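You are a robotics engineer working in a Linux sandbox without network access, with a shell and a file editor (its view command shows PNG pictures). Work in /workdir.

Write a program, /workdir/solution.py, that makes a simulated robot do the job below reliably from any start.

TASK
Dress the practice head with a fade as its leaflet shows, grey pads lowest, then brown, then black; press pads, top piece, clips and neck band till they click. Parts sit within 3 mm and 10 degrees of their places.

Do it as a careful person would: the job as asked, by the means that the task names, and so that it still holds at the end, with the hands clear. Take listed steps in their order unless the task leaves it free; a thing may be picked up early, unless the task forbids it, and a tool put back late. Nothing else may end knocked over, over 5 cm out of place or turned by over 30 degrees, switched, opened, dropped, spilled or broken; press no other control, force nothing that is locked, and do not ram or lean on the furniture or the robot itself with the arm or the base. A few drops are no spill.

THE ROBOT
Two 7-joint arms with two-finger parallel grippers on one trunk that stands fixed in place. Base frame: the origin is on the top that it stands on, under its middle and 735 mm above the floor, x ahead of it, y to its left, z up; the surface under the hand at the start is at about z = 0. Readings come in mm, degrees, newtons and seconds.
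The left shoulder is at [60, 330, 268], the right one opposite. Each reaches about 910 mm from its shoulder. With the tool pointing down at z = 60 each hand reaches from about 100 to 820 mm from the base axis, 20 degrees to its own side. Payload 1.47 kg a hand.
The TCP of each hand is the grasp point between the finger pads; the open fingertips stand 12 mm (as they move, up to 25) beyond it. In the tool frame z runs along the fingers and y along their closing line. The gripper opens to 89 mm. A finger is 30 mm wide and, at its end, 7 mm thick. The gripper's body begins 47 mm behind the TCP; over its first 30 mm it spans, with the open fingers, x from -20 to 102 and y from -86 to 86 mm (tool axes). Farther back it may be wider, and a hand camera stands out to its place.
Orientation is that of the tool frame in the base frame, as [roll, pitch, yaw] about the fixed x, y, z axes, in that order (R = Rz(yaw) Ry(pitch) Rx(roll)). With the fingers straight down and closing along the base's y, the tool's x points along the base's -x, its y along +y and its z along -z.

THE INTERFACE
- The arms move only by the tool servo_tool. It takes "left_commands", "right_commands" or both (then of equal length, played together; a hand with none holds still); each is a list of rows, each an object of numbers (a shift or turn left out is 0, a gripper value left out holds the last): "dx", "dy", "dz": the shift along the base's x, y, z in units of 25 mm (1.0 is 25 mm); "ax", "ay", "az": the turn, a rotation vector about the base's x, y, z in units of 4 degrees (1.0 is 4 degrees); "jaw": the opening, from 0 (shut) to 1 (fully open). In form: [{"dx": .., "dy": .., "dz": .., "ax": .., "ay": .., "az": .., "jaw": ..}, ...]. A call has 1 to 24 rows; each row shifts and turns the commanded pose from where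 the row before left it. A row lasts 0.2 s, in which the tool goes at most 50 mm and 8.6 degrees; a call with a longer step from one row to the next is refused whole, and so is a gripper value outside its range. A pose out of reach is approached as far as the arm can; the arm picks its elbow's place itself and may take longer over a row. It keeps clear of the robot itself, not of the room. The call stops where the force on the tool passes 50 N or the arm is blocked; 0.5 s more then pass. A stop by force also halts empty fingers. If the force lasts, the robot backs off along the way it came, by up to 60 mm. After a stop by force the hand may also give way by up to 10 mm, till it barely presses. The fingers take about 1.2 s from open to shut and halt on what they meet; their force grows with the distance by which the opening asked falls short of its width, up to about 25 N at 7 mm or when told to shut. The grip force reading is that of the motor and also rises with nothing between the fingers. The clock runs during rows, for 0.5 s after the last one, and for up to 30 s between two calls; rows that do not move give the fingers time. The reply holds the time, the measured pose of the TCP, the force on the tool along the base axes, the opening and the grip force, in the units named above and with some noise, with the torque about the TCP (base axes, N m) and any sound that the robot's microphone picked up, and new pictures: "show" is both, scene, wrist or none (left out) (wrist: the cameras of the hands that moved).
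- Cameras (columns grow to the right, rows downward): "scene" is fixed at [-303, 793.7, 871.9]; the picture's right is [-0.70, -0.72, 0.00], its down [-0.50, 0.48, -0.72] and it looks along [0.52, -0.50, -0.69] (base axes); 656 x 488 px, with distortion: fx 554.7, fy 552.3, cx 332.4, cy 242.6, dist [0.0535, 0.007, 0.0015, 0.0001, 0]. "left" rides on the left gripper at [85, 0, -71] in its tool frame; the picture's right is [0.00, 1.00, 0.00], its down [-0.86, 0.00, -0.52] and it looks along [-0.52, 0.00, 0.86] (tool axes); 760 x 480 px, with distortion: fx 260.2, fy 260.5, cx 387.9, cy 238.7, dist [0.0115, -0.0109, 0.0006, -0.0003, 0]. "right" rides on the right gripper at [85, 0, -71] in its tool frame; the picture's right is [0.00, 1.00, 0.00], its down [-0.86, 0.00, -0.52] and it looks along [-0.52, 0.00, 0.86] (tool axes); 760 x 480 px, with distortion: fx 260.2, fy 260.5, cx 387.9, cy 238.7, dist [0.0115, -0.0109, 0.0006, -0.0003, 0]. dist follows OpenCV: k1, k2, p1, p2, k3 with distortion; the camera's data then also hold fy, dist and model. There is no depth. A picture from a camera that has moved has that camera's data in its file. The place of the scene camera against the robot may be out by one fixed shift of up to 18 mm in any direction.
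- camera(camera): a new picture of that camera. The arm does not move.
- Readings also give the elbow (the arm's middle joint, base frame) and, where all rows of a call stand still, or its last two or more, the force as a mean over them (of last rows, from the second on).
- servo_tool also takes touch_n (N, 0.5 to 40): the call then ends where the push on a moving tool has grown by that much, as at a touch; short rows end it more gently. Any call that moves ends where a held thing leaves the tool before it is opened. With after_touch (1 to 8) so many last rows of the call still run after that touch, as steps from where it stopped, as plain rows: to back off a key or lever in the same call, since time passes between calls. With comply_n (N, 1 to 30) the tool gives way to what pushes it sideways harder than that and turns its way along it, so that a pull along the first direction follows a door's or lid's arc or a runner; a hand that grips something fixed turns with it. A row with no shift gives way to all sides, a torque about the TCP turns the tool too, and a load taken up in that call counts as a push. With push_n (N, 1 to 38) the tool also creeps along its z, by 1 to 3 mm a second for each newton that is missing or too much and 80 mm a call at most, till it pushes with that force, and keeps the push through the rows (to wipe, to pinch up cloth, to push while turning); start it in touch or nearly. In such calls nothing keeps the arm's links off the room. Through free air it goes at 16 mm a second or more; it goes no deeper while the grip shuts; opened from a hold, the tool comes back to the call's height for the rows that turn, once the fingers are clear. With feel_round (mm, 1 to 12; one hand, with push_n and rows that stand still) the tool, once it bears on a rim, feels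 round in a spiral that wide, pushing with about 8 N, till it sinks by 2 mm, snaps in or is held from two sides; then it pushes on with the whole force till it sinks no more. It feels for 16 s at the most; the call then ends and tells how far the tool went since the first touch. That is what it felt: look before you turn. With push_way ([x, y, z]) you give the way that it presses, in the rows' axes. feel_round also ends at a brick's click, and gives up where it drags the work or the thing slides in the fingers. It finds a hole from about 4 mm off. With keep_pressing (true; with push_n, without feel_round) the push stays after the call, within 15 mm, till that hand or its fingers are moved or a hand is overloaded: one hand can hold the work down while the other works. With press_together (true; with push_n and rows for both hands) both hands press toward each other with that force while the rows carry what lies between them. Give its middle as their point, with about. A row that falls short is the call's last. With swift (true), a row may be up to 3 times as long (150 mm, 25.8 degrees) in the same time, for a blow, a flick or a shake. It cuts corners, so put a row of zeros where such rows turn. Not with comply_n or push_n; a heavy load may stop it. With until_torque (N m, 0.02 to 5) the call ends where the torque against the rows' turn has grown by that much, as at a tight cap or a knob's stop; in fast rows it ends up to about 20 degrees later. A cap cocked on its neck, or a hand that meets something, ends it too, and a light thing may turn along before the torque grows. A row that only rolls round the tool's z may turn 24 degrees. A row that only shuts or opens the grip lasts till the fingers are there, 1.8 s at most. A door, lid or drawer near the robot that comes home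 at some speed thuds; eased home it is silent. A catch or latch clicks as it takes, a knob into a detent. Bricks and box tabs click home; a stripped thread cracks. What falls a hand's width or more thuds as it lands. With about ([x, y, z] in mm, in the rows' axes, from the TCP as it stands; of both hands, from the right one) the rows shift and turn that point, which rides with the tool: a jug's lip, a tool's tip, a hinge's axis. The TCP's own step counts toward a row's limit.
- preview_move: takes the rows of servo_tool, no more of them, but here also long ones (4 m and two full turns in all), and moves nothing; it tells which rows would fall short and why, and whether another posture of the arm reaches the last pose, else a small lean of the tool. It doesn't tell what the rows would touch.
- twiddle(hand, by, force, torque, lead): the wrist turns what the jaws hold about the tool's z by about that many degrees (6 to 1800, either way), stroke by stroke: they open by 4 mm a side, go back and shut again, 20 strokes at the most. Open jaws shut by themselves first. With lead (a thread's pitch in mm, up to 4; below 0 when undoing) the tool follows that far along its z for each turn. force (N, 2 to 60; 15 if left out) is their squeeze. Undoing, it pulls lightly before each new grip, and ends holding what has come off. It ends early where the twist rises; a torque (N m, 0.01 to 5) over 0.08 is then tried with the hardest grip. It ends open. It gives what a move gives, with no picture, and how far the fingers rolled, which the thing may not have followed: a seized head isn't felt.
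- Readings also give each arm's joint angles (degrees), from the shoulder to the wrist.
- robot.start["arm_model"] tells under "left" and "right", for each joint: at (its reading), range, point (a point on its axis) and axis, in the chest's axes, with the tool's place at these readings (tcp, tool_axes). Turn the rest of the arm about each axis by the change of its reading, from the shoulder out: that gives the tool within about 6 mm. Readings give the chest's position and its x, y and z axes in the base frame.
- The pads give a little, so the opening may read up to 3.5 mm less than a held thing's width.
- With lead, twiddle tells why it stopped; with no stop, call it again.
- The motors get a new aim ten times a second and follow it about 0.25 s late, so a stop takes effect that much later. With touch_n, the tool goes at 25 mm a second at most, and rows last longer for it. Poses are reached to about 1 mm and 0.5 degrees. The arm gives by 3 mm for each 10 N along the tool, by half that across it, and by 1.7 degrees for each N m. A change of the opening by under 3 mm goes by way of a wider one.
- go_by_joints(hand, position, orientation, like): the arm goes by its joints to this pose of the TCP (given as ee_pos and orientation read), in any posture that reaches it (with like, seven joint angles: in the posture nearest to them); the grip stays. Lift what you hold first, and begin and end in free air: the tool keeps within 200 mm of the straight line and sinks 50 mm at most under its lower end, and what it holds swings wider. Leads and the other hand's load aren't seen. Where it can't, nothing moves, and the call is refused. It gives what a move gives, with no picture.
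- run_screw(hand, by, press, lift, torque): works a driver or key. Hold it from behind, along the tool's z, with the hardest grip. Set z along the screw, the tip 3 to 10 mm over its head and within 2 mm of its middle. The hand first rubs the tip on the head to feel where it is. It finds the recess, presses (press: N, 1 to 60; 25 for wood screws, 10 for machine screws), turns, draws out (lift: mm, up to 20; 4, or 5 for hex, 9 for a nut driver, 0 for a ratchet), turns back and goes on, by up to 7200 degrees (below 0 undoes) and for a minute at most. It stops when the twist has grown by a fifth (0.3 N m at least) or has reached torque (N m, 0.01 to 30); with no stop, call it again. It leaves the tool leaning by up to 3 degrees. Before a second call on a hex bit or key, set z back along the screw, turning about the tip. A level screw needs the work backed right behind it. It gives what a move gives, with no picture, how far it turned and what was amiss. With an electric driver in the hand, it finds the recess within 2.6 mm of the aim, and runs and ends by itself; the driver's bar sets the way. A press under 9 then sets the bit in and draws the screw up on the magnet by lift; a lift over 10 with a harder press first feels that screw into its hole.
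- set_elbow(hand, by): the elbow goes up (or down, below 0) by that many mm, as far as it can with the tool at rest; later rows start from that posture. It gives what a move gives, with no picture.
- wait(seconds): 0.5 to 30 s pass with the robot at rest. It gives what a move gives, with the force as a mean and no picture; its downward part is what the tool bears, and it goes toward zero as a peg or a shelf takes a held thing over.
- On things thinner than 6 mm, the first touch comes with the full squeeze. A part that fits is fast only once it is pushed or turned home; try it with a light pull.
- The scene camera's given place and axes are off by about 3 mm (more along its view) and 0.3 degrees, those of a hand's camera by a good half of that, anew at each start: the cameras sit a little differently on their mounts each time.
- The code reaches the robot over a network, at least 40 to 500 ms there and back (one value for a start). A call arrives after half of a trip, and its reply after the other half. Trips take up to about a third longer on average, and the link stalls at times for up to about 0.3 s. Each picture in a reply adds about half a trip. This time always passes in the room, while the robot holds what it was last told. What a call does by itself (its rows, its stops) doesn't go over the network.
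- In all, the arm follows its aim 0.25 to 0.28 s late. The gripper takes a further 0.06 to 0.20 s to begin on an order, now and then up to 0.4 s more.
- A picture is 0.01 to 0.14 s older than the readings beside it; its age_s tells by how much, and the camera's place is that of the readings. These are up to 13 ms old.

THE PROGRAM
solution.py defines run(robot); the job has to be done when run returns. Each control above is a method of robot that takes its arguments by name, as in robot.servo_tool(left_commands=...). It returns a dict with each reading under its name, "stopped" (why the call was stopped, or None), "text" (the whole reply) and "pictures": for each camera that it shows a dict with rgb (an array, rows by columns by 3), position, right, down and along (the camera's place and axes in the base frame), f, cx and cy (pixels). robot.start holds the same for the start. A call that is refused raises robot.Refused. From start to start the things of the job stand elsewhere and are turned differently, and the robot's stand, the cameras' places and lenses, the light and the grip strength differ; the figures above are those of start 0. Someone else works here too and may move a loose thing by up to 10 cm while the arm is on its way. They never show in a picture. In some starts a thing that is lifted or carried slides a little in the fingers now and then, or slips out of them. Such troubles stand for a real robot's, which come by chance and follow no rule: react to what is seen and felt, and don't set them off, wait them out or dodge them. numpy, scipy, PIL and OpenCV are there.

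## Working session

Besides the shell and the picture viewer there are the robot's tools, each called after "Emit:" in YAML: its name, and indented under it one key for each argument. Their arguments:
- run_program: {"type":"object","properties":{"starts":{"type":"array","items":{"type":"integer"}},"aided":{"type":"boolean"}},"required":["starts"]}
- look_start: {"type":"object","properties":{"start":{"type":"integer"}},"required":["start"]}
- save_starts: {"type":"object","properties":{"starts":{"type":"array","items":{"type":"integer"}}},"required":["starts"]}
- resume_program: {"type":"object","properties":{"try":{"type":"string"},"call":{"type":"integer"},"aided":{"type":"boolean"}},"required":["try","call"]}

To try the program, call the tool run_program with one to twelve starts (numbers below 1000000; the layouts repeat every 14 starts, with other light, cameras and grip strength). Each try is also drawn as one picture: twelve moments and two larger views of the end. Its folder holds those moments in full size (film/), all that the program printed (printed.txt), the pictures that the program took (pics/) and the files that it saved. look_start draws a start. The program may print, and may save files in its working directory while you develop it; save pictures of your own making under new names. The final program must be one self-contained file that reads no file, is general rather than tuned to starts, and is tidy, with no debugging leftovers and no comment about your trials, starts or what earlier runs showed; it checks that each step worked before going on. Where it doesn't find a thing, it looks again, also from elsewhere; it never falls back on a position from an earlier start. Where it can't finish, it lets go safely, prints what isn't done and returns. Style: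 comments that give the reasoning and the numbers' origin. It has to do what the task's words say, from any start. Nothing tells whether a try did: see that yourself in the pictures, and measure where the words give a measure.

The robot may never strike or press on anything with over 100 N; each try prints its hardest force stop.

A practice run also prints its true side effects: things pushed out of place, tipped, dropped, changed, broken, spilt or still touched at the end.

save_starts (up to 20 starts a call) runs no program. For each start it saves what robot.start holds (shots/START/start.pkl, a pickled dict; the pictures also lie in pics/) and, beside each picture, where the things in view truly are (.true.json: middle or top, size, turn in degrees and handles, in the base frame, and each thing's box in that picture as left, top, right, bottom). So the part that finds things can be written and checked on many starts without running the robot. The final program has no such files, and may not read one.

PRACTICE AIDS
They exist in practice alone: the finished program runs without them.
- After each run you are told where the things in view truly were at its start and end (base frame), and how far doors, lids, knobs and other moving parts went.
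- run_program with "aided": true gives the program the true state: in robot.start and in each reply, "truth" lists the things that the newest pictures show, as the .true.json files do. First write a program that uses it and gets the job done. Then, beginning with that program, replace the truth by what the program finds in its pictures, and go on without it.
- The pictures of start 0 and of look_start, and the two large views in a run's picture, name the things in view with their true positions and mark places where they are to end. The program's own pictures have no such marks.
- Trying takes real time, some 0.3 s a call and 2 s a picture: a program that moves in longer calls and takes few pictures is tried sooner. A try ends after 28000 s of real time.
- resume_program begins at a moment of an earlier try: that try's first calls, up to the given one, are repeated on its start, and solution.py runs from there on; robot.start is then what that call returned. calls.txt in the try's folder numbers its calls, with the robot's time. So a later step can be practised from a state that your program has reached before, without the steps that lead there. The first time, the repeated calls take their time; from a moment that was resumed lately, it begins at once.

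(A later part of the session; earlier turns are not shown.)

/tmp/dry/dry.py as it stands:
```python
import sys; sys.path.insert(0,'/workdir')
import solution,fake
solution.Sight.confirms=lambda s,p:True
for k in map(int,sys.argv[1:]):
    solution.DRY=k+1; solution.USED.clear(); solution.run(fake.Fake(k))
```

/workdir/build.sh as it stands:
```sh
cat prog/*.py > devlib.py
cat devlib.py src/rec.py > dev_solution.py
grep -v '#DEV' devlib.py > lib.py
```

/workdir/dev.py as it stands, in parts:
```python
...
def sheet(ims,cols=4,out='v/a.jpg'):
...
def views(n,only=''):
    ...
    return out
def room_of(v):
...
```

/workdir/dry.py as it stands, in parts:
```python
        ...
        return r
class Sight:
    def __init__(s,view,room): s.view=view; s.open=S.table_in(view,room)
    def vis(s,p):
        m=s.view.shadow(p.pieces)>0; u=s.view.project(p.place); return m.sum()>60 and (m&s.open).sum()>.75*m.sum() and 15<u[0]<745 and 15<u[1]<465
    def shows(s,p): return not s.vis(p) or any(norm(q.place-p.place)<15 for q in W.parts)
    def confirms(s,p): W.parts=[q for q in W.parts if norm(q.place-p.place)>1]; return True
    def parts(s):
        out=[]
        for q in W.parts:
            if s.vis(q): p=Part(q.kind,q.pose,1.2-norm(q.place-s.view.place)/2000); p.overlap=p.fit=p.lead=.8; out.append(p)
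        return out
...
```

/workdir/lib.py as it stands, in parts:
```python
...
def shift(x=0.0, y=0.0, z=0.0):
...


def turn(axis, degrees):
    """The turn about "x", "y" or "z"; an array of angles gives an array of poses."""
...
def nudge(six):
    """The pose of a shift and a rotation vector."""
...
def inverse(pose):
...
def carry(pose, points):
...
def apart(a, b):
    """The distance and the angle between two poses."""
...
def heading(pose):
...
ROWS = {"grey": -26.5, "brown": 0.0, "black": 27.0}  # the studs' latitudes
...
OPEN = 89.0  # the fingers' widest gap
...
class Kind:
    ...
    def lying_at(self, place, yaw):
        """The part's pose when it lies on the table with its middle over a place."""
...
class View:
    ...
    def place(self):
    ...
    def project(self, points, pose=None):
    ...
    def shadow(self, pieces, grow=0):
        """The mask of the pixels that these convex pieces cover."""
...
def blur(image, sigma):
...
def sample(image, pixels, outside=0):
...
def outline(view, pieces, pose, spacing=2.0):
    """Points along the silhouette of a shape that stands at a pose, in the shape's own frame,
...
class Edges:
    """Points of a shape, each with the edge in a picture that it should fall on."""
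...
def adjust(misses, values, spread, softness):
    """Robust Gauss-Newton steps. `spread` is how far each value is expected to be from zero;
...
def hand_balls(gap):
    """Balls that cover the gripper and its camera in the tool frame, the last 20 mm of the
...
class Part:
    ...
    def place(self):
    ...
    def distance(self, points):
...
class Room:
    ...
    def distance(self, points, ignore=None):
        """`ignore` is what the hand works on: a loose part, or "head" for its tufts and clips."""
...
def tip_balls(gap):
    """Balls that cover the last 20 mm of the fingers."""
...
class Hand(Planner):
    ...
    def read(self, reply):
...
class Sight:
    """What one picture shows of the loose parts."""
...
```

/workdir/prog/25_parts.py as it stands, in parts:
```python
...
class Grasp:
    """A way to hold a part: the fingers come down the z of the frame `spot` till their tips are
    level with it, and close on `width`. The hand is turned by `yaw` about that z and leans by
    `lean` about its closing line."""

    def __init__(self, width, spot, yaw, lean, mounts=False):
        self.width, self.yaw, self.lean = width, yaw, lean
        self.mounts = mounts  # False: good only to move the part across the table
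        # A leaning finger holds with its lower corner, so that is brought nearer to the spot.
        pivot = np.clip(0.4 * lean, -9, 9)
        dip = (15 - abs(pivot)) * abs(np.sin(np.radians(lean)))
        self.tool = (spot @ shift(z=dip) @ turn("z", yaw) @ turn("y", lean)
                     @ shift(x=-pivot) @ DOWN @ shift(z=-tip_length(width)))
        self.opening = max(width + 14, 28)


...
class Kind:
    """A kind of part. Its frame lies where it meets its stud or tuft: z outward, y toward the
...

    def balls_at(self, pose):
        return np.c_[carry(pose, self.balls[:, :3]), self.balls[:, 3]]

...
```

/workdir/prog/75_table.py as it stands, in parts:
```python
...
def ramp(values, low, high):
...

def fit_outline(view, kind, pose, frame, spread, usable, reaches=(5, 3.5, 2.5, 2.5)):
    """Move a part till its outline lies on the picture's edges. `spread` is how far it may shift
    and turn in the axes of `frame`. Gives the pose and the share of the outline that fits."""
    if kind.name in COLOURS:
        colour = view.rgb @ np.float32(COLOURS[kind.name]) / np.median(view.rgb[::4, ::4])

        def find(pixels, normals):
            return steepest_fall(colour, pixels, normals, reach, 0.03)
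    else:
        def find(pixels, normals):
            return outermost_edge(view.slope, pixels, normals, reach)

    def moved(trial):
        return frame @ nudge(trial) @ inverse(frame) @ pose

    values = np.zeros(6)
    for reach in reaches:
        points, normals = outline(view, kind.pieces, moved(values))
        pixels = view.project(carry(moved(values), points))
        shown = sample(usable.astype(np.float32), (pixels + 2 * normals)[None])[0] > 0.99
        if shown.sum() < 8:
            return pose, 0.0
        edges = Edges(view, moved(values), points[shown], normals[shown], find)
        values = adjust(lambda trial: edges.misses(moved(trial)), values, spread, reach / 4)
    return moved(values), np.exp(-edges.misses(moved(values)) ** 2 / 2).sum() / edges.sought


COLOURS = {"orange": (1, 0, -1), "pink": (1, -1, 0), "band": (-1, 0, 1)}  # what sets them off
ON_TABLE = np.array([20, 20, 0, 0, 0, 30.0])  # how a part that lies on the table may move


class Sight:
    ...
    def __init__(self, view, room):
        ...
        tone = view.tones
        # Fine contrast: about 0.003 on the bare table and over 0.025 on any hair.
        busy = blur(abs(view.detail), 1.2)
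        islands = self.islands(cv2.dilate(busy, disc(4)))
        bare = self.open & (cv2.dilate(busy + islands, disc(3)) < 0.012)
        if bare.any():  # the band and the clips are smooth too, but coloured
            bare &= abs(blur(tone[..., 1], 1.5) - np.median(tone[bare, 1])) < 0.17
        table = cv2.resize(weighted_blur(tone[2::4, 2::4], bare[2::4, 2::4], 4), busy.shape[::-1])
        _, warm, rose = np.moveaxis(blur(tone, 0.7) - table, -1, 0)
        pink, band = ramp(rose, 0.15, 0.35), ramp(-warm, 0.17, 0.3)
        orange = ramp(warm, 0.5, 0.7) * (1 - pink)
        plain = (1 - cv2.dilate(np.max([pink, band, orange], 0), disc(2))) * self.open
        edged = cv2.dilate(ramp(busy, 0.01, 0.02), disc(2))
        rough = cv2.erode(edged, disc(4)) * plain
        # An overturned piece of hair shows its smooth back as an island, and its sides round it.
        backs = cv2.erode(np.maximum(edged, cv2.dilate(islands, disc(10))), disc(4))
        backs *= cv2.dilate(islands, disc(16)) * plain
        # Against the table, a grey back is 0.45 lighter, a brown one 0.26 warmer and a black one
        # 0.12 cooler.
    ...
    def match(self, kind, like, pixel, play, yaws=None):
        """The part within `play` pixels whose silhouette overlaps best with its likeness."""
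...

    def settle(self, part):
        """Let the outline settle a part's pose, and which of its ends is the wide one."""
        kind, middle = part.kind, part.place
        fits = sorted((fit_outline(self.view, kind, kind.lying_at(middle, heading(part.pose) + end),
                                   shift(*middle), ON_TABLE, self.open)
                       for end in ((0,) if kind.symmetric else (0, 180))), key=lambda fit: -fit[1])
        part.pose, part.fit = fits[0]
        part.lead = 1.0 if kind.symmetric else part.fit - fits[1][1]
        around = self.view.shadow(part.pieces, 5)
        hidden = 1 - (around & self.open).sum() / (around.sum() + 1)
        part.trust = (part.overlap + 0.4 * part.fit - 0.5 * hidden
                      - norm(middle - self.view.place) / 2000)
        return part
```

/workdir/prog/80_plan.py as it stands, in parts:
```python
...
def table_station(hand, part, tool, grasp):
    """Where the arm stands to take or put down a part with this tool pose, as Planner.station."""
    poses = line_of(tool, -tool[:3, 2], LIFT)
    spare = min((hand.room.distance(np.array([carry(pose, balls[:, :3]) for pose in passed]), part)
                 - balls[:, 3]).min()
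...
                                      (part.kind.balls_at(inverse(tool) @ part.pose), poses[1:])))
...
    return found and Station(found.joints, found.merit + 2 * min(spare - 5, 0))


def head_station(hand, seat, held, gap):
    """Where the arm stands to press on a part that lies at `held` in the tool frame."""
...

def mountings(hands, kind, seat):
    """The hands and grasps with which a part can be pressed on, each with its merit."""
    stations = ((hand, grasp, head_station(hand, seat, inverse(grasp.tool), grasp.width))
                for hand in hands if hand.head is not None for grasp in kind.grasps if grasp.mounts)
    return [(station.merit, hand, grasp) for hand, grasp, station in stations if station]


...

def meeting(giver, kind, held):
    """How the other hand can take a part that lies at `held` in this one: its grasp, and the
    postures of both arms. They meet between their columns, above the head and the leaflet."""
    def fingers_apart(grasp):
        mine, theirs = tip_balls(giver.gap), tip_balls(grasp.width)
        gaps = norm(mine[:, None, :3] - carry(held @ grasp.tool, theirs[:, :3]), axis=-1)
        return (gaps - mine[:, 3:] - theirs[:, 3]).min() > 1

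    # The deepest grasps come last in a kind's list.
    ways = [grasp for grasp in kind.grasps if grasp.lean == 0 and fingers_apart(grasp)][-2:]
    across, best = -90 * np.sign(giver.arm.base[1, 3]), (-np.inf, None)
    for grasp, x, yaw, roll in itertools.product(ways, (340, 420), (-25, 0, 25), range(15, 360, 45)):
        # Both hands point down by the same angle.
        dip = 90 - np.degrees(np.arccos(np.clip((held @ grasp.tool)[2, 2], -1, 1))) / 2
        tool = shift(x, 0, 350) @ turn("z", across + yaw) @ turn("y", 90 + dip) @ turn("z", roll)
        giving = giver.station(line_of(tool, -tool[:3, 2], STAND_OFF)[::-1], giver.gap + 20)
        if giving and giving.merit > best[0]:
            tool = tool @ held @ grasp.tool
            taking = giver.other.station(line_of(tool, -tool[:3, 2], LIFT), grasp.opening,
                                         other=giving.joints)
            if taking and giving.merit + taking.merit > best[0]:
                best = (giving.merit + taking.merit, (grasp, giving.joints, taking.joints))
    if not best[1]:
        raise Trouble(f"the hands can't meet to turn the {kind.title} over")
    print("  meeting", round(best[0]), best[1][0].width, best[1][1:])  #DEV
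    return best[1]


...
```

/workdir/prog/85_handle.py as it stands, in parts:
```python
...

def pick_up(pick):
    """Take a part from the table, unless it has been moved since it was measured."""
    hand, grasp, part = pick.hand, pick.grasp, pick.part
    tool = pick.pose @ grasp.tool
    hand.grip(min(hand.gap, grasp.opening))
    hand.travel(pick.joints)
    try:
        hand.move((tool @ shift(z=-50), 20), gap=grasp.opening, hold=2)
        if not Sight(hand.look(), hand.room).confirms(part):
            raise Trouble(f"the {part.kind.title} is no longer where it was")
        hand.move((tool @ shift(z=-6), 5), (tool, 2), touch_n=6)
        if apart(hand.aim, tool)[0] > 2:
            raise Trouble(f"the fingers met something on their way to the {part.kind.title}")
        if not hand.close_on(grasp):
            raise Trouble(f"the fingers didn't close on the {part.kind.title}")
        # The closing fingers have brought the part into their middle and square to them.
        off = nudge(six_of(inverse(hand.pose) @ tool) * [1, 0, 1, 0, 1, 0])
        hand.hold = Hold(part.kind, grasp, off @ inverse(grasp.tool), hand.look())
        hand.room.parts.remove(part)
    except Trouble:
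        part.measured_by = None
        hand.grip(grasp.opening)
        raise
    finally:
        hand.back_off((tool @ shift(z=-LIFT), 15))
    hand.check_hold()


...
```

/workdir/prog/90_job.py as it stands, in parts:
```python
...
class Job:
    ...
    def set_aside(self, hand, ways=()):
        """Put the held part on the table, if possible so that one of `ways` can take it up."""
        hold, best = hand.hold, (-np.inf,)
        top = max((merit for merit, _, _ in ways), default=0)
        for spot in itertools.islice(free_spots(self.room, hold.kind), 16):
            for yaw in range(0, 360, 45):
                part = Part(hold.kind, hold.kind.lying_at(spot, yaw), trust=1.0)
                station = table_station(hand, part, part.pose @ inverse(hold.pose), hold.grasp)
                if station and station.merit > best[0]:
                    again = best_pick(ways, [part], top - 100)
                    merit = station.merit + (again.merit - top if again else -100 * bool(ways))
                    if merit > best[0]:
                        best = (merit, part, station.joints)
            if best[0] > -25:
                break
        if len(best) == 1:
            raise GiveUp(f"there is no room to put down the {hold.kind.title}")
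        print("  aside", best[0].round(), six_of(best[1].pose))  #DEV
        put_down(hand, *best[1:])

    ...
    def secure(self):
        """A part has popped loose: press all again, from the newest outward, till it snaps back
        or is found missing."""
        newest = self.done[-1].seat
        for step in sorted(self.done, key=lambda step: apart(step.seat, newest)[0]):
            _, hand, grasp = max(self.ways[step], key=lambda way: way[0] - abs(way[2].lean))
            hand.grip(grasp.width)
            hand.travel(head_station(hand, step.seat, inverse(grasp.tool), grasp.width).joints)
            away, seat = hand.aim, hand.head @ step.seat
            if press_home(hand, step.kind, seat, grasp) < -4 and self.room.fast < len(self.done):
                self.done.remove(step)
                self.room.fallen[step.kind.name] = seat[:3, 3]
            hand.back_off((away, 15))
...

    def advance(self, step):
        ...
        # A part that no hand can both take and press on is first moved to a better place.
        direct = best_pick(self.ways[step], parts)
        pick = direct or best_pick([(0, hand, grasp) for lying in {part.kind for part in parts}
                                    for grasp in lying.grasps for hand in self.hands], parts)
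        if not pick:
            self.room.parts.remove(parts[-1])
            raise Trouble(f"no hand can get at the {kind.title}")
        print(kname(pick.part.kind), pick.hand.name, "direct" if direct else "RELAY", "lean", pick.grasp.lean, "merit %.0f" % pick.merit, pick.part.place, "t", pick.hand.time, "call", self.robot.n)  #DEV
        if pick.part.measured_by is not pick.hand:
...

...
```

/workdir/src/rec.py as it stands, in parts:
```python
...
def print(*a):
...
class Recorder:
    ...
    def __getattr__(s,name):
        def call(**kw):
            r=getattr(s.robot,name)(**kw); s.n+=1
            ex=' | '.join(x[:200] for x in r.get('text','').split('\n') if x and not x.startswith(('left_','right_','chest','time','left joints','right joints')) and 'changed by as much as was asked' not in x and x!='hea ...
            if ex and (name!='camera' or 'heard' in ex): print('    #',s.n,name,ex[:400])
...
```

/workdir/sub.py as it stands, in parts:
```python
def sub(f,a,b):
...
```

```bash
cd /workdir && python - <<'E'
from sub import sub
f='prog/25_parts.py'
sub(f,'''    `lean` about its closing line."""

    def __init__(self, width, spot, yaw, lean, mounts=False):
        self.width, self.yaw, self.lean = width, yaw, lean
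''','''    `lean` about its closing line. It may come `askew`: the closing fingers then turn the part."""

    def __init__(self, width, spot, yaw, lean, mounts=False, askew=0):
        self.width, self.spot, self.yaw, self.lean = width, spot, yaw, lean
        self.squaring = spot @ turn("z", askew) @ inverse(spot)
        self.cost = 0.6 * abs(lean) + abs(askew)
''')
sub(f,"self.opening = max(width + 14, 28)","self.opening = np.clip(width + 14 + 0.7 * abs(askew), 28, OPEN)")
sub(f,'''    def balls_at(''','''    def makeshifts(self):
        """Many more grasps, for a part that lies where none of the usual ones fits."""
        return [Grasp(usual.width, usual.spot, usual.yaw, lean, askew=askew)
                for usual in self.grasps if usual.lean == 0
                for lean in range(-60, 67, 6) for askew in (0, 12, -12, 24, -24)]

    def balls_at(''')
f='prog/80_plan.py'
s=open(f).read()
a=s.index('def mountings('); b=s.index('def meeting(')
s=s[:a]+'''Way = collections.namedtuple("Way", "merit hand grasp")
Pick = collections.namedtuple("Pick", "merit hand grasp part pose joints")


def mountings(hands, kind, seat):
    """The ways in which a part can be pressed on, the best first."""
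    stations = ((hand, grasp, head_station(hand, seat, inverse(grasp.tool), grasp.width))
                for hand in hands if hand.head is not None for grasp in kind.grasps if grasp.mounts)
    return sorted((Way(station.merit - grasp.cost, hand, grasp)
                   for hand, grasp, station in stations if station), key=lambda way: -way.merit)


def best_pick(ways, parts, least=-np.inf):
    """The best way to take one of these parts, or None."""
    best = None
    for merit, hand, grasp in sorted(ways, key=lambda way: -way.merit):
        for part in parts:
            # A part that this hand has already measured is preferred, so the choice settles.
            bound = merit - 8 * (part.measured_by is not hand)
            for end in (0, 180) if part.kind.symmetric else (0,):
                pose = part.pose @ turn("z", end) @ grasp.squaring
                station = bound > least and table_station(hand, part, pose @ grasp.tool, grasp)
                if station and bound + station.merit > least:
                    least = bound + station.merit
                    best = Pick(least, hand, grasp, part, pose, station.joints)
    return best


def any_pick(hands, parts):
    """The best way to get one of these parts off its place by whatever grasp, or None."""
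    for choice in (lambda kind: kind.grasps, Kind.makeshifts):
        picks = [best_pick([Way(-grasp.cost, hand, grasp) for grasp in choice(part.kind)
                            for hand in hands], [part]) for part in parts]
        if any(picks):
            return max(filter(None, picks), key=lambda pick: pick.merit)
    return None


'''+s[b:]
open(f,'w').write(s)
sub(f,'''    spare = min((hand.room.distance(np.array([carry(pose, balls[:, :3]) for pose in passed]), part)
                 - balls[:, 3]).min()
                for balls, passed in ((tip_balls(grasp.opening), poses),
                                      (part.kind.balls_at(inverse(tool) @ part.pose), poses[1:])))
    found = hand.station(poses, grasp.opening, part) if spare > -2 else None
''','''
    def space(balls, passed):
        centres = np.array([carry(pose, balls[:, :3]) for pose in passed])
        return (hand.room.distance(centres, part) - balls[:, 3]).min()

    if space(hand_balls(grasp.opening), poses) < 0:
        return None
    spare = min(space(tip_balls(grasp.opening), poses),
                space(part.kind.balls_at(inverse(tool) @ part.pose), poses[1:]))
    found = hand.station(poses, grasp.opening, part) if spare > -2 else None
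''')
f='prog/90_job.py'
sub(f,"top = max((merit for merit, _, _ in ways), default=0)","top = ways[0].merit if ways else 0")
sub(f,"max(self.ways[step], key=lambda way: way[0] - abs(way[2].lean))","self.ways[step][0]")
sub(f,'''        direct = best_pick(self.ways[step], parts)
        pick = direct or best_pick([(0, hand, grasp) for lying in {part.kind for part in parts}
                                    for grasp in lying.grasps for hand in self.hands], parts)
''','''        direct = best_pick(self.ways[step], [part for part in parts if part.kind is kind])
        pick = direct or any_pick(self.hands, parts)
''')
sub(f,'''"lean", pick.grasp.lean,''','''"w", pick.grasp.width, "lean", pick.grasp.lean, "cost", round(pick.grasp.cost),''')
E
sh build.sh; export OMP_NUM_THREADS=1 OPENBLAS_NUM_THREADS=1; (timeout 570 python dry.py 0 0 0 1 2 3 4 5 6 > /tmp/a.txt 2>&1 & timeout 570 python dry.py 0 0 7 8 9 10 11 12 13 > /tmp/b.txt 2>&1; wait); cat /tmp/a.txt /tmp/b.txt
```

```text
0 cpu 24 calls 304 pics 76 relays 1 The head is dressed.
1 cpu 18 calls 300 pics 82 relays 3 The head is dressed.
2 cpu 25 calls 324 pics 81 relays 2 The head is dressed.
3 cpu 18 calls 307 pics 77 relays 1 The head is dressed.
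4 cpu 30 calls 346 pics 85 relays 3 The head is dressed.
5 cpu 19 calls 297 pics 76 relays 1 The head is dressed.
6 cpu 18 calls 300 pics 73 relays 0 The head is dressed.
7 cpu 27 calls 319 pics 80 relays 2 The head is dressed.
8 cpu 28 calls 338 pics 81 relays 2 The head is dressed.
9 cpu 27 calls 353 pics 86 relays 3 The head is dressed.
10 cpu 20 calls 300 pics 77 relays 1 The head is dressed.
11 cpu 24 calls 323 pics 81 relays 2 The head is dressed.
12 cpu 20 calls 306 pics 77 relays 1 The head is dressed.
13 cpu 18 calls 299 pics 77 relays 1 The head is dressed.
```

```bash
cd /workdir && cp dev_solution.py solution.py && export OMP_NUM_THREADS=1 OPENBLAS_NUM_THREADS=1 && (nohup sh -c 'nice python dry.py 0 1 $(seq 100 127) > /tmp/c.txt 2>&1; nice python dry.py 0.12 0 $(seq 200 227) > /tmp/d.txt 2>&1' > /dev/null 2>&1 &)
```

```text
(no output)
```

Emit:
run_program:
  starts: [1,3,11]
  aided: true

```text
start 1: the program ran to its end; ended at 346 s after 224 calls; force stops 0; side effects: none; picture: runs/015_start1/film.png
truly, at the start (base frame, mm): stubble pad middle [77.0, 528.0, 7.0], turned -11.0 degrees; stubble pad middle [28.0, 636.0, 7.0], turned -161.0 degrees; stubble pad middle [402.0, 238.0, 7.0], turned -172.0 degrees; short hair pad middle [413.0, 845.0, 10.0], turned 95.0 degrees; short hair pad middle [254.0, 595.0, 10.0], turned 118.0 degrees; short hair pad middle [319.0, 323.0, 10.0], turned 17.0 degrees; long hair pad middle [257.0, 833.0, 11.0], turned -66.0 degrees; long hair pad middle [342.0, 700.0, 11.0], turned -124.0 degrees; long hair pad middle [292.0, 137.0, 11.0], turned -99.0 degrees; top hair piece middle [472.0, 556.0, 24.0], turned -81.0 degrees; orange claw clip middle [428.0, 314.0, 15.0], turned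 116.0 degrees; pink claw clip middle [408.0, 163.0, 15.0], turned 35.0 degrees; neck band middle [132.0, 158.0, 28.0], turned 147.0 degrees; practice head leaflet middle [581.0, 112.0, 133.0], turned -93.0 degrees; clipper motor middle [340.0, -177.0, 9.0], turned -98.0 degrees; hanging loop middle [255.0, -186.0, 5.0], turned -90.0 degrees
truly, at the end (base frame, mm): stubble pad middle [305.0, 445.0, 194.0], turned -90.0 degrees; stubble pad middle [312.0, 495.0, 178.0], turned -106.0 degrees; stubble pad middle [312.0, 395.0, 178.0], turned -74.0 degrees; short hair pad middle [340.0, 445.0, 221.0], turned 90.0 degrees; short hair pad middle [348.0, 502.0, 203.0], turned 75.0 degrees; short hair pad middle [319.0, 323.0, 10.0], turned 17.0 degrees; long hair pad middle [257.0, 833.0, 11.0], turned -66.0 degrees; long hair pad middle [342.0, 700.0, 11.0], turned -124.0 degrees; long hair pad middle [292.0, 137.0, 11.0], turned -99.0 degrees; top hair piece middle [472.0, 556.0, 24.0], turned -81.0 degrees; orange claw clip middle [428.0, 314.0, 15.0], turned 116.0 degrees; pink claw clip middle [408.0, 163.0, 15.0], turned 35.0 degrees; neck band middle [132.0, 158.0, 28.0], turned 147.0 degrees
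Setback: the brown pad is no longer where it was.
Setback: the brown pad is no longer where it was.
Setback: the brown pad is no longer where it was.
Setback: the left arm refused the way.
Setback: the brown pad is no longer where it was.
Setback: the brown pad is no longer where it was.
Setback: the brown pad is no longer where it was.
Stopping: dev.
Not put on: brown pad, black pad, black pad, black pad, top piece, orange clip, pink clip, neck band.

start 3: the program ran to its end; ended at 910 s after 463 calls; force stops 0; side effects: none; picture: runs/015_start3/film.png
truly, at the start (base frame, mm): stubble pad middle [145.0, 168.0, 7.0], turned 84.0 degrees; stubble pad middle [484.0, 368.0, 7.0], turned 179.0 degrees; short hair pad middle [273.0, 245.0, 10.0], turned -75.0 degrees; short hair pad middle [378.0, 178.0, 10.0], turned -111.0 degrees; short hair pad middle [194.0, -104.0, 10.0], turned 91.0 degrees; long hair pad middle [329.0, 377.0, 11.0], turned -65.0 degrees; long hair pad middle [397.0, 276.0, 11.0], turned -76.0 degrees; long hair pad middle [279.0, -289.0, 11.0], turned -78.0 degrees; top hair piece middle [529.0, 225.0, 24.0], turned -72.0 degrees; orange claw clip middle [374.0, -309.0, 15.0], turned 84.0 degrees; pink claw clip middle [305.0, -371.0, 15.0], turned 102.0 degrees; neck band middle [554.0, 83.0, 28.0], turned -32.0 degrees
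truly, at the end (base frame, mm): stubble pad middle [305.0, -5.0, 194.0], turned -90.0 degrees; stubble pad middle [312.0, 45.0, 178.0], turned -106.0 degrees; stubble pad middle [312.0, -55.0, 178.0], turned -73.0 degrees; short hair pad middle [348.0, 52.0, 203.0], turned 73.0 degrees; short hair pad middle [348.0, -62.0, 203.0], turned -76.0 degrees; short hair pad middle [340.0, -5.0, 221.0], turned -90.0 degrees; long hair pad middle [392.0, -57.0, 213.0], turned -74.0 degrees; long hair pad middle [392.0, 47.0, 213.0], turned -106.0 degrees; long hair pad middle [386.0, -5.0, 230.0], turned -90.0 degrees; top hair piece middle [450.0, -5.0, 192.0], turned -90.0 degrees; orange claw clip middle [458.0, 15.0, 227.0], turned 90.0 degrees; pink claw clip middle [458.0, -25.0, 227.0], turned -90.0 degrees; neck band middle [266.0, -5.0, 117.0], turned -90.0 degrees
Setback: the grey pad is no longer where it was.
Setback: the grey pad didn't show clearly where it was expected.
Setback: the orange clip is no longer where it was.
Setback: the orange clip is no longer where it was.
The head is dressed.

start 11: the program ran to its end; ended at 776 s after 457 calls; force stops 0; side effects: none; picture: runs/015_start11/film.png
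truly, at the start (base frame, mm): stubble pad middle [250.0, 336.0, 7.0], turned 146.0 degrees; stubble pad middle [99.0, -2.0, 7.0], turned -118.0 degrees; stubble pad middle [201.0, -471.0, 7.0], turned -69.0 degrees; short hair pad middle [361.0, 309.0, 10.0], turned -78.0 degrees; short hair pad middle [100.0, 87.0, 10.0], turned -81.0 degrees; short hair pad middle [302.0, -486.0, 10.0], turned -89.0 degrees; long hair pad middle [213.0, 207.0, 11.0], turned -95.0 degrees; long hair pad middle [218.0, 10.0, 11.0], turned -104.0 degrees; long hair pad middle [222.0, -372.0, 11.0], turned -87.0 degrees; top hair piece middle [501.0, 116.0, 24.0], turned -61.0 degrees; orange claw clip middle [404.0, -432.0, 15.0], turned 103.0 degrees; pink claw clip middle [335.0, -225.0, 15.0], turned -162.0 degrees; neck band middle [371.0, -368.0, 28.0], turned -175.0 degrees
truly, at the end (base frame, mm): stubble pad middle [262.0, -55.0, 178.0], turned -106.0 degrees; stubble pad middle [255.0, -105.0, 194.0], turned -90.0 degrees; stubble pad middle [262.0, -155.0, 178.0], turned -73.0 degrees; short hair pad middle [290.0, -105.0, 221.0], turned -90.0 degrees; short hair pad middle [298.0, -162.0, 203.0], turned -74.0 degrees; short hair pad middle [298.0, -48.0, 203.0], turned 73.0 degrees; long hair pad middle [342.0, -53.0, 213.0], turned -106.0 degrees; long hair pad middle [342.0, -156.0, 213.0], turned -73.0 degrees; long hair pad middle [336.0, -105.0, 230.0], turned -89.0 degrees; top hair piece middle [400.0, -105.0, 192.0], turned -90.0 degrees; orange claw clip middle [408.0, -85.0, 227.0], turned 90.0 degrees; pink claw clip middle [408.0, -125.0, 227.0], turned 90.0 degrees; neck band middle [216.0, -105.0, 117.0], turned -90.0 degrees
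The head is dressed.
```

```bash
cd /workdir; cat /tmp/c.txt /tmp/d.txt | grep -v "[0-9] The head is dressed" | cut -c1-330; cat > tr.sh <<'E'
for d in "$@"; do echo "== $d"; grep -v "^    push\|^  seen\| direct \|release\|aside\|felt a touch\|touch.*row's line" runs/$d/trace.txt | cut -c1-190; done
E
sh tr.sh 015_start1 015_start3 015_start11 | head -90
```

```text
105 cpu 43 calls 374 pics 97 relays 2 Setback: the pink clip didn't show clearly where it was expected. | Stopping: dev.
108 cpu 38 calls 210 pics 55 relays 1 Setback: no free way for the left arm. | Stopping: dev. | The left hand stays where it is: no free way for the left arm.
113 cpu 26 calls 305 pics 82 relays 3 Setback: no free way for the left arm. | The head is dressed.
116 cpu 44 calls 364 pics 89 relays 4 Setback: no free way for the right arm. | The head is dressed.
120 cpu 21 calls 340 pics 81 relays 1 Setback: the black pad didn't show clearly where it was expected. | The head is dressed.
123 cpu 24 calls 306 pics 77 relays 1 OUT OF REACH | The head is dressed.
125 cpu 31 calls 363 pics 90 relays 2 Setback: the orange clip didn't show clearly where it was expected. | The head is dressed.
200 cpu 79 calls 539 pics 127 relays 6 drop grey/over [-236.    4.] | drop grey [-109.  112.] | drop black/over [-85. 203.] | drop band/side [  14. -103.] | Setback: the hands can't meet to turn the neck band over. | drop band/side [172. 153.] | drop band/side [-232.    3.] | Setback: no free way for the left arm. | Stopping: de
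201 cpu 77 calls 549 pics 134 relays 4 drop brown/over [  7. 128.] | drop brown/over [ -78. -153.] | drop black/over [-10. 155.] | drop black [-156.  394.] | drop black/over [52. 88.] | drop black [ 79. 117.] | drop black/over [107. 160.] | drop band/side [-215.   35.] | drop band [ 34. 100.] | drop band [-57. 234.] | The head i
202 cpu 20 calls 310 pics 77 relays 0 drop top [ 71. 199.] | The head is dressed.
203 cpu 69 calls 609 pics 154 relays 3 drop grey [-107.  208.] | drop grey [-41. 164.] | drop brown/over [158.  -1.] | drop black [ 11. 226.] | drop black [-59. 205.] | drop black [-102. -248.] | drop black [ 109. -517.] | drop black/over [ 16. 162.] | drop black [-129.  155.] | drop band [-199.   62.] | drop band/side [-263.   
204 cpu 19 calls 308 pics 105 relays 0 drop grey/over [ 39. 331.] | OUT OF REACH | Setback: the fingers met something on their way to the grey pad. | Setback: the grey pad didn't show clearly where it was expected. | Setback: no grey pad is to be seen. | Stopping: dev.
205 cpu 43 calls 533 pics 128 relays 5 drop grey [-188.  208.] | drop black [-11. 119.] | drop black [  78. -156.] | drop black [ 105. -182.] | drop pink/over [143. -41.] | drop pink/side [172. 110.] | The head is dressed.
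206 cpu 47 calls 506 pics 127 relays 4 drop grey [-199.  159.] | drop grey/over [ 48. 135.] | drop brown/over [-63.  84.] | drop black [-123. -101.] | drop band [ -53. -343.] | drop band [-170. -247.] | drop band/side [-209.  -74.] | The head is dressed.
207 cpu 34 calls 342 pics 85 relays 2 drop brown [  4. 178.] | drop brown [-179.  125.] | drop brown/over [46. 92.] | drop brown [-22. 202.] | drop black [  60. -105.] | Setback: no hand can get at the black pad. | Stopping: dev.
208 cpu 30 calls 409 pics 103 relays 4 drop black/over [  95. -189.] | drop black [-67. 111.] | drop black [-51. 153.] | The head is dressed.
== 015_start1
left 4 [374.5 445.6   0.1  -0.    0.   -0.2] [-0.3  0.1  0.4  0.  -0.1  0. ] 0.83
head [374.5 445.6   0.1  -0.    0.   -0.2] leaflet [486.5 119.6   0.    0.    0.   -4.2] parts 13
   home -0.1
   home -0.2
brown left RELAY w 63 lean -36 cost 22 merit -30 [318.  323.8   9.9] t 227.2 call 134
brown left RELAY w 63 lean -36 cost 22 merit -22 [317.3 324.5   9.9] t 234.0 call 138
  confirm [0.63, 0.05] 144_pick_up
Setback: the brown pad is no longer where it was.
brown left RELAY w 63 lean -36 cost 22 merit -30 [317.3 324.5   9.9] t 246.4 call 146
brown left RELAY w 63 lean -36 cost 22 merit -22 [318.  322.8   9.9] t 250.3 call 149
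  confirm [0.62, 0.07] 153_pick_up
Setback: the brown pad is no longer where it was.
brown left RELAY w 63 lean -36 cost 22 merit -30 [318.  322.8   9.9] t 258.3 call 155
brown left RELAY w 63 lean -36 cost 22 merit -22 [317.3 324.4   9.9] t 265.6 call 160
  confirm [0.63, 0.05] 165_pick_up
Setback: the brown pad is no longer where it was.
brown left RELAY w 63 lean -36 cost 22 merit -30 [317.3 324.4   9.9] t 276.8 call 167
Setback: the left arm refused the way.
brown left RELAY w 63 lean -36 cost 22 merit -30 [317.3 324.4   9.9] t 284.3 call 173
brown left RELAY w 63 lean -36 cost 22 merit -22 [318.3 323.2   9.9] t 294.4 call 178
  confirm [0.62, 0.08] 183_pick_up
Setback: the brown pad is no longer where it was.
brown left RELAY w 63 lean -36 cost 22 merit -30 [318.3 323.2   9.9] t 307.9 call 185
brown left RELAY w 63 lean -36 cost 22 merit -22 [317.3 324.4   9.9] t 315.3 call 189
  confirm [0.63, 0.06] 194_pick_up
Setback: the brown pad is no longer where it was.
brown left RELAY w 63 lean -36 cost 22 merit -30 [317.3 324.4   9.9] t 326.4 call 196
brown left RELAY w 63 lean -36 cost 22 merit -22 [319.1 323.    9.9] t 329.7 call 199
  confirm [0.62, 0.06] 203_pick_up
Setback: the brown pad is no longer where it was.
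Stopping: dev.
Not put on: brown pad, black pad, black pad, black pad, top piece, orange clip, pink clip, neck band.
== 015_start3
right 4 [375.1  -4.9   0.3  -0.    0.   -0.2] [-0.   1.2  1.   0.   0.1  0. ] 0.95
left 4 [374.2  -4.6  -0.1  -0.    0.   -0. ] [-0.7  1.   0.1 -0.   0.   0.1] 0.95
head [374.2  -4.6  -0.1  -0.    0.   -0. ] leaflet [ 494.2 -314.6    0.     0.     0.    -0. ] parts 12
  confirm [0.0, 0.01] 054_pick_up
Setback: the grey pad is no longer where it was.
Setback: the grey pad didn't show clearly where it was expected.
  slid [-0.7 -0.7 -0.8] 0.34 0.16 2.31 51 080_carry_to
   home -0.6
grey right RELAY w 58 lean -36 cost 22 merit -30 [ 413.3 -117.1    7.6] t 205.5 call 97
grey right RELAY w 58 lean -36 cost 22 merit -22 [ 413.6 -116.     7.6] t 218.8 call 102
  gap 55.8 58
  slid [-0.8 -0.5  0.6] 0.28 0.01 2.34 67 114_put_down
   home 0.5
  slid [ 3.8 -3.1 -3.2] 0.15 0.0 3.45 54 203_carry_to
  slid [ 4.1 -3.7 -3.7] 0.16 0.03 3.76 54 206_set_on
   home -0.0
   home -0.2
   home 2.2
   home 2.1
black left RELAY w 62 lean 0 cost 0 merit -13 [328.7 377.5  10.3] t 597.1 call 297
black left RELAY w 62 lean 0 cost 0 merit -5 [329.1 377.9  10.3] t 604.6 call 301
  slid [-0.8 -0.4 -0.4] 0.33 0.18 1.94 60 334_carry_to
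   home 2.3
  confirm [0.33, 0.0] 377_pick_up
Setback: the orange clip is no longer where it was.
  confirm [0.35, 0.0] 386_pick_up
Setback: the orange clip is no longer where it was.
The head is dressed.
== 015_start11
right 4 [ 325.  -105.     0.1    0.     0.    -0.1] [-0.5 -0.5  1.7  0.1  0.1  0. ] 0.87
left 4 [ 324.6 -104.2    0.2    0.     0.    -0.1] [-0.4  1.8 -2.9 -0.1  0.1  0.1] 0.97
head [ 324.6 -104.2    0.2    0.     0.    -0.1] leaflet [ 456.6 -390.2    0.     0.     0.    -0.1] parts 14
grey right RELAY w 43 lean -36 cost 22 merit -32 [ 199.6 -474.     7.6] t 143.0 call 75
grey right RELAY w 43 lean 0 cost 0 merit -13 [ 200.6 -472.2    7.6] t 153.4 call 81
  slid [ 0.2  0.  -0.4] 0.27 0.27 0.47 57 119_set_on
   home 0.6
   home 0.3
   home 2.3
   home 2.4
black right RELAY w 48.5 lean -24 cost 14 merit -27 [215.3   9.8  10.3] t 500.5 call 284
black right RELAY w 48.5 lean -24 cost 14 merit -18 [217.2   9.1  10.3] t 507.6 call 288
   home 2.5
pink right RELAY w 17 lean 48 cost 29 merit -57 [ 333.9 -224.    14.3] t 651.6 call 377
pink right RELAY w 17 lean 48 cost 29 merit -48 [ 334.7 -224.8   14.3] t 660.6 call 382
The head is dressed.
```

```bash
cd /workdir && cat > t_like.py <<'E'
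from dev import *
import sys
ims=[]
for a in sys.argv[1:]:
    r,n=a.split(':'); v=list(views(r,'^'+n).values())[0]; room=room_of(v); S=Sight(v,room); L=S.likeness
    im=(255*(v.rgb[...,::-1]/255)**.6*(.7+.3*S.open[...,None])).astype(np.uint8).copy()
    lk=sum(L[c][...,None]*np.array(x) for c,x in dict(grey=(200,200,200),brown=(20,80,160),black=(0,130,0),band=(255,0,0),orange=(0,165,255),pink=(200,0,255)).items())+40*S.open[...,None]+sum(L[c+' back'] for c in ROWS)[...,None]*np.array([120,120,0]); lk=lk.clip(0,255).astype(np.uint8)
    for p in room.parts:
        c,_=cv2.findContours(v.shadow(p.pieces,1),cv2.RETR_LIST,cv2.CHAIN_APPROX_NONE); cv2.drawContours(lk,c,-1,(0,0,255),1)
    ims.append(cv2.resize(np.vstack([im,lk]),None,fx=.5,fy=.5,interpolation=cv2.INTER_AREA) if 'pick' not in v.tag else np.vstack([im[70:370,200:580],lk[70:370,200:580]]))
h=max(i.shape[0] for i in ims); sheet([np.pad(i,((0,h-len(i)),(0,0),(0,0))) for i in ims],min(4,len(ims)))
E
python t_like.py 15.1:144 15.3:377 15.3:054 15.3:203
```

```text
(no output)
```

View /workdir/v/a.jpg

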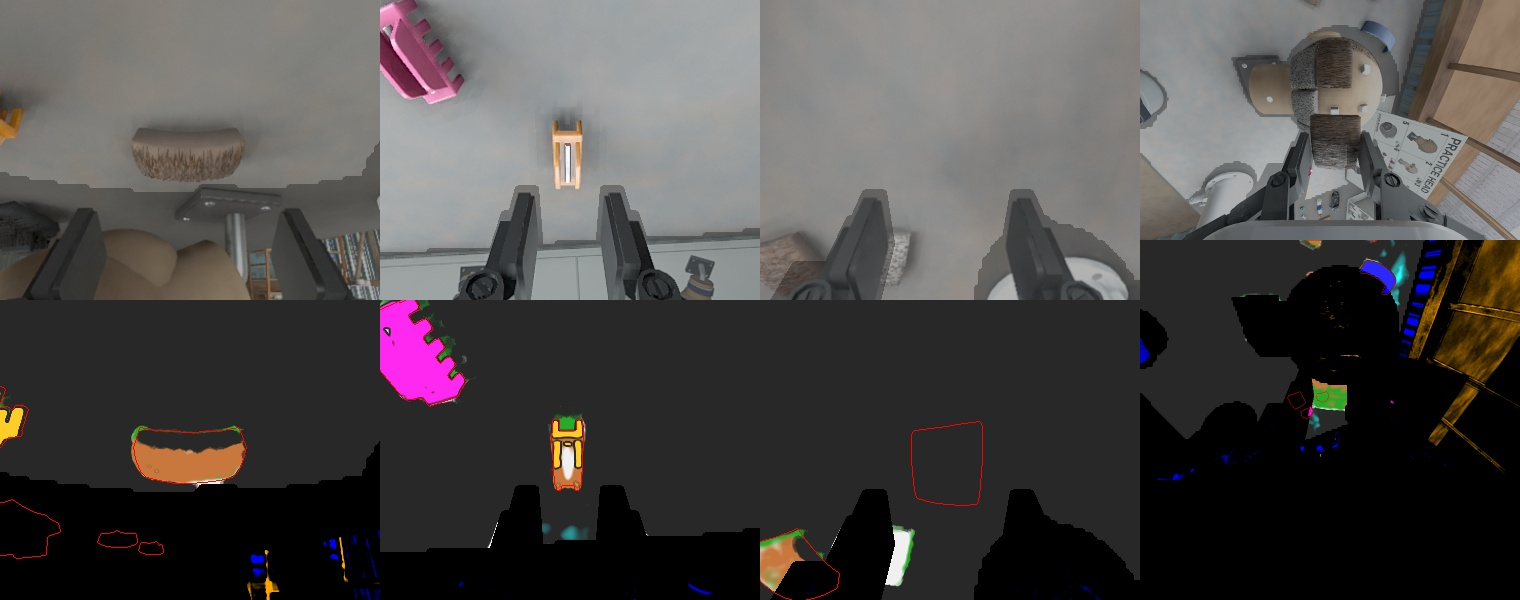

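```bash
cd /workdir && python - <<'E'
from sub import sub
f='prog/75_table.py'
s=open(f).read()
a=s.index('    def confirms('); b=s.index('    def parts(')
s=s[:a]+'''    def confirms(self, part, wary):
        """Whether a part that was measured still lies at that place. Unless `wary`, it is enough
        that something does."""
        # Seen at a slant, a part shines and loses its colour, but stays full of edges.
        like = np.maximum(self.likeness[part.kind.colour], sum(self.likeness[row] for row in ROWS))
        pixel, yaws = self.view.project(part.place), [heading(part.pose)]
        there, nearby = (self.match(part.kind, like, pixel, play, yaws).overlap for play in (4, 30))
        pose, fit = self.fit_outline(part.kind, part.pose)
        if there < 0.5 or nearby - there > 0.04: print("  confirm", np.round([there, nearby - there, fit, apart(pose, part.pose)[0]], 2).tolist(), self.view.tag)  #DEV
        outlined = fit > 0.55 and apart(pose, part.pose)[0] < 3
        return there > 0.3 and (not wary or outlined or there > nearby - 0.05)

'''+s[b:]
a=s.index('def fit_outline('); b=s.index('class Sight')
s=s[:a]+'''COLOURS = {"orange": (1, 0, -1), "pink": (1, -1, 0), "band": (-1, 0, 1)}  # what sets them off


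'''+s[b:]
a=s.index('    def settle(')
s=s[:a]+'''    def fit_outline(self, kind, pose):
        """Shift and turn a part on the table till its outline lies on the picture's edges. Gives
        its pose and the share of the outline that fits."""
        view, middle = self.view, shift(*carry(pose, kind.middle))
        if kind.name in COLOURS:
            colour = view.rgb @ np.float32(COLOURS[kind.name]) / np.median(view.rgb[::4, ::4])
            find = functools.partial(steepest_fall, colour, least=0.03)
        else:
            find = functools.partial(outermost_edge, view.slope)

        def moved(trial):
            return middle @ nudge(trial) @ inverse(middle) @ pose

        def misses(trial):
            return edges.misses(moved(trial))

        values = np.zeros(6)
        for reach in (5, 3.5, 2.5, 2.5):
            points, normals = outline(view, kind.pieces, moved(values))
            pixels = view.project(carry(moved(values), points))
            shown = sample(self.open.astype(np.float32), (pixels + 2 * normals)[None])[0] > 0.99
            if shown.sum() < 8:
                return pose, 0.0
            edges = Edges(view, moved(values), points[shown], normals[shown],
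                          functools.partial(find, reach=reach))
            values = adjust(misses, values, np.array([20, 20, 0, 0, 0, 30.0]), reach / 4)
        return moved(values), np.exp(-misses(values) ** 2 / 2).sum() / edges.sought

'''+s[a:]
open(f,'w').write(s)
sub(f,'''        fits = sorted((fit_outline(self.view, kind, kind.lying_at(middle, heading(part.pose) + end),
                                   shift(*middle), ON_TABLE, self.open)
''','''        fits = sorted((self.fit_outline(kind, kind.lying_at(middle, heading(part.pose) + end))
''')
sub(f,"_, warm, rose = np.moveaxis(blur(tone, 0.7)","light, warm, rose = np.moveaxis(blur(tone, 0.7)")
sub(f,"orange = ramp(warm, 0.5, 0.7) * (1 - pink)","orange = ramp(warm + 0.3 * ramp(light, 0, 0.8), 0.5, 0.7) * (1 - pink)  # gloss pales it")
sub('prog/85_handle.py',"def pick_up(pick):","def pick_up(pick, wary):"); sub('prog/85_handle.py',".confirms(part)",".confirms(part, wary)")
sub('prog/90_job.py',"pick_up(pick)","pick_up(pick, wary=self.setbacks < 2)")
sub('dry.py',"def confirms(s,p):","def confirms(s,p,w):")
sub('src/rec.py',"            r=getattr(s.robot,name)(**kw); s.n+=1\n","            try: r=getattr(s.robot,name)(**kw); s.n+=1\n            except s.Refused as e: s.n+=1; print('    REFUSED',s.n,name,str(e)[:300],np.round(kw.get('like',0)),np.round(kw.get('position',0))); raise\n")
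E
sh build.sh; grep -n -i "refus" runs/015_start*/calls.txt | head -5 | cut -c1-400; sed -n 166,176p runs/015_start1/calls.txt | cut -c1-260;  grep "Stopping\|OUT\|CRASH" /tmp/d.txt | sed 's/.*\(drop [^|]*|[^d]*\)/\1/' >/dev/null; python - <<'E'
for l in open('/tmp/d.txt'):
    P=l.strip().split(' | ')
    if any(x.startswith(('Set','OUT','CRASH','Stop')) for x in P[1:]): print(P[0][:4],' | '.join(x.replace('Setback: ','') for i,x in enumerate(P) if 'drop' not in x or (i+1<len(P) and P[i+1].startswith(('Set','OUT','Stop'))))[:330])
E
```

```text
166 275.7 s servo_tool
167 276.8 s servo_tool
168 279.3 s go_by_joints
169 280.4 s go_by_joints
170 281.3 s go_by_joints
171 282.3 s go_by_joints
172 283.3 s go_by_joints
173 284.3 s go_by_joints
174 289.5 s go_by_joints
175 291.8 s go_by_joints
176 293.3 s go_by_joints
200  drop band/side [  14. -103.] | the hands can't meet to turn the neck band over. | drop band/side [-232.    3.] | no free way for the left arm. | Stopping: dev. | The left hand stays where it is: no free way for the left arm.
203  drop band [ -24. -110.] | Stopping: dev.
204  204 cpu 19 calls 308 pics 105 relays 0 drop grey/over [ 39. 331.] | OUT OF REACH | the fingers met something on their way to the grey pad. | the grey pad didn't show clearly where it was expected. | no grey pad is to be seen. | Stopping: dev.
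207  drop black [  60. -105.] | no hand can get at the black pad. | Stopping: dev.
215  drop grey/over [-71. -77.] | no hand can get at the grey pad. | drop grey/over [117. 192.] | Stopping: dev.
219  drop brown/over [118.  35.] | no hand can get at the brown pad. | Stopping: dev.
221  drop brown [  60. -103.] | no hand can get at the brown pad. | Stopping: dev.
```

```bash
cd /workdir && cp dev_solution.py solution.py && timeout 200 python dry.py 0 0 3 && python t_all.py 'measure' 15.3 | tail -8 | cut -c1-200
```

```text
3 cpu 16 calls 307 pics 77 relays 1 The head is dressed.
15.3 373_measure orange  e 1.0 d 200 ob 8 orange 0.78/0.89/1.00 orange/over 0.76/0.71/1.00
15.3 373_measure pink  e 1.2 d 206 ob 15 pink 0.75/0.87/1.00 pink/over 0.73/0.63/1.00
15.3 382_measure orange  e 1.5 d 200 ob 8 orange 0.78/0.90/1.00 orange/over 0.76/0.69/1.00
15.3 382_measure pink  e 1.5 d 208 ob 17 pink 0.73/0.89/1.00 pink/over 0.72/0.66/1.00
15.3 391_measure orange  e 1.3 d 199 ob 8 orange 0.79/0.88/1.00 orange/over 0.76/0.75/1.00
15.3 391_measure pink  e 1.6 d 221 ob 25 pink 0.73/0.90/1.00 pink/over 0.71/0.67/1.00
15.3 415_measure pink  e 0.2 d 199 ob 8 pink 0.73/0.91/1.00 pink/over 0.73/0.80/1.00
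[(('band', True), 4), (('black', True), 10), (('brown', True), 11), (('grey', False), 2), (('grey', True), 6), (('grey/over', False), 1), (('orange', True), 4), (('pink', True), 5), (('top', True), 6)
```

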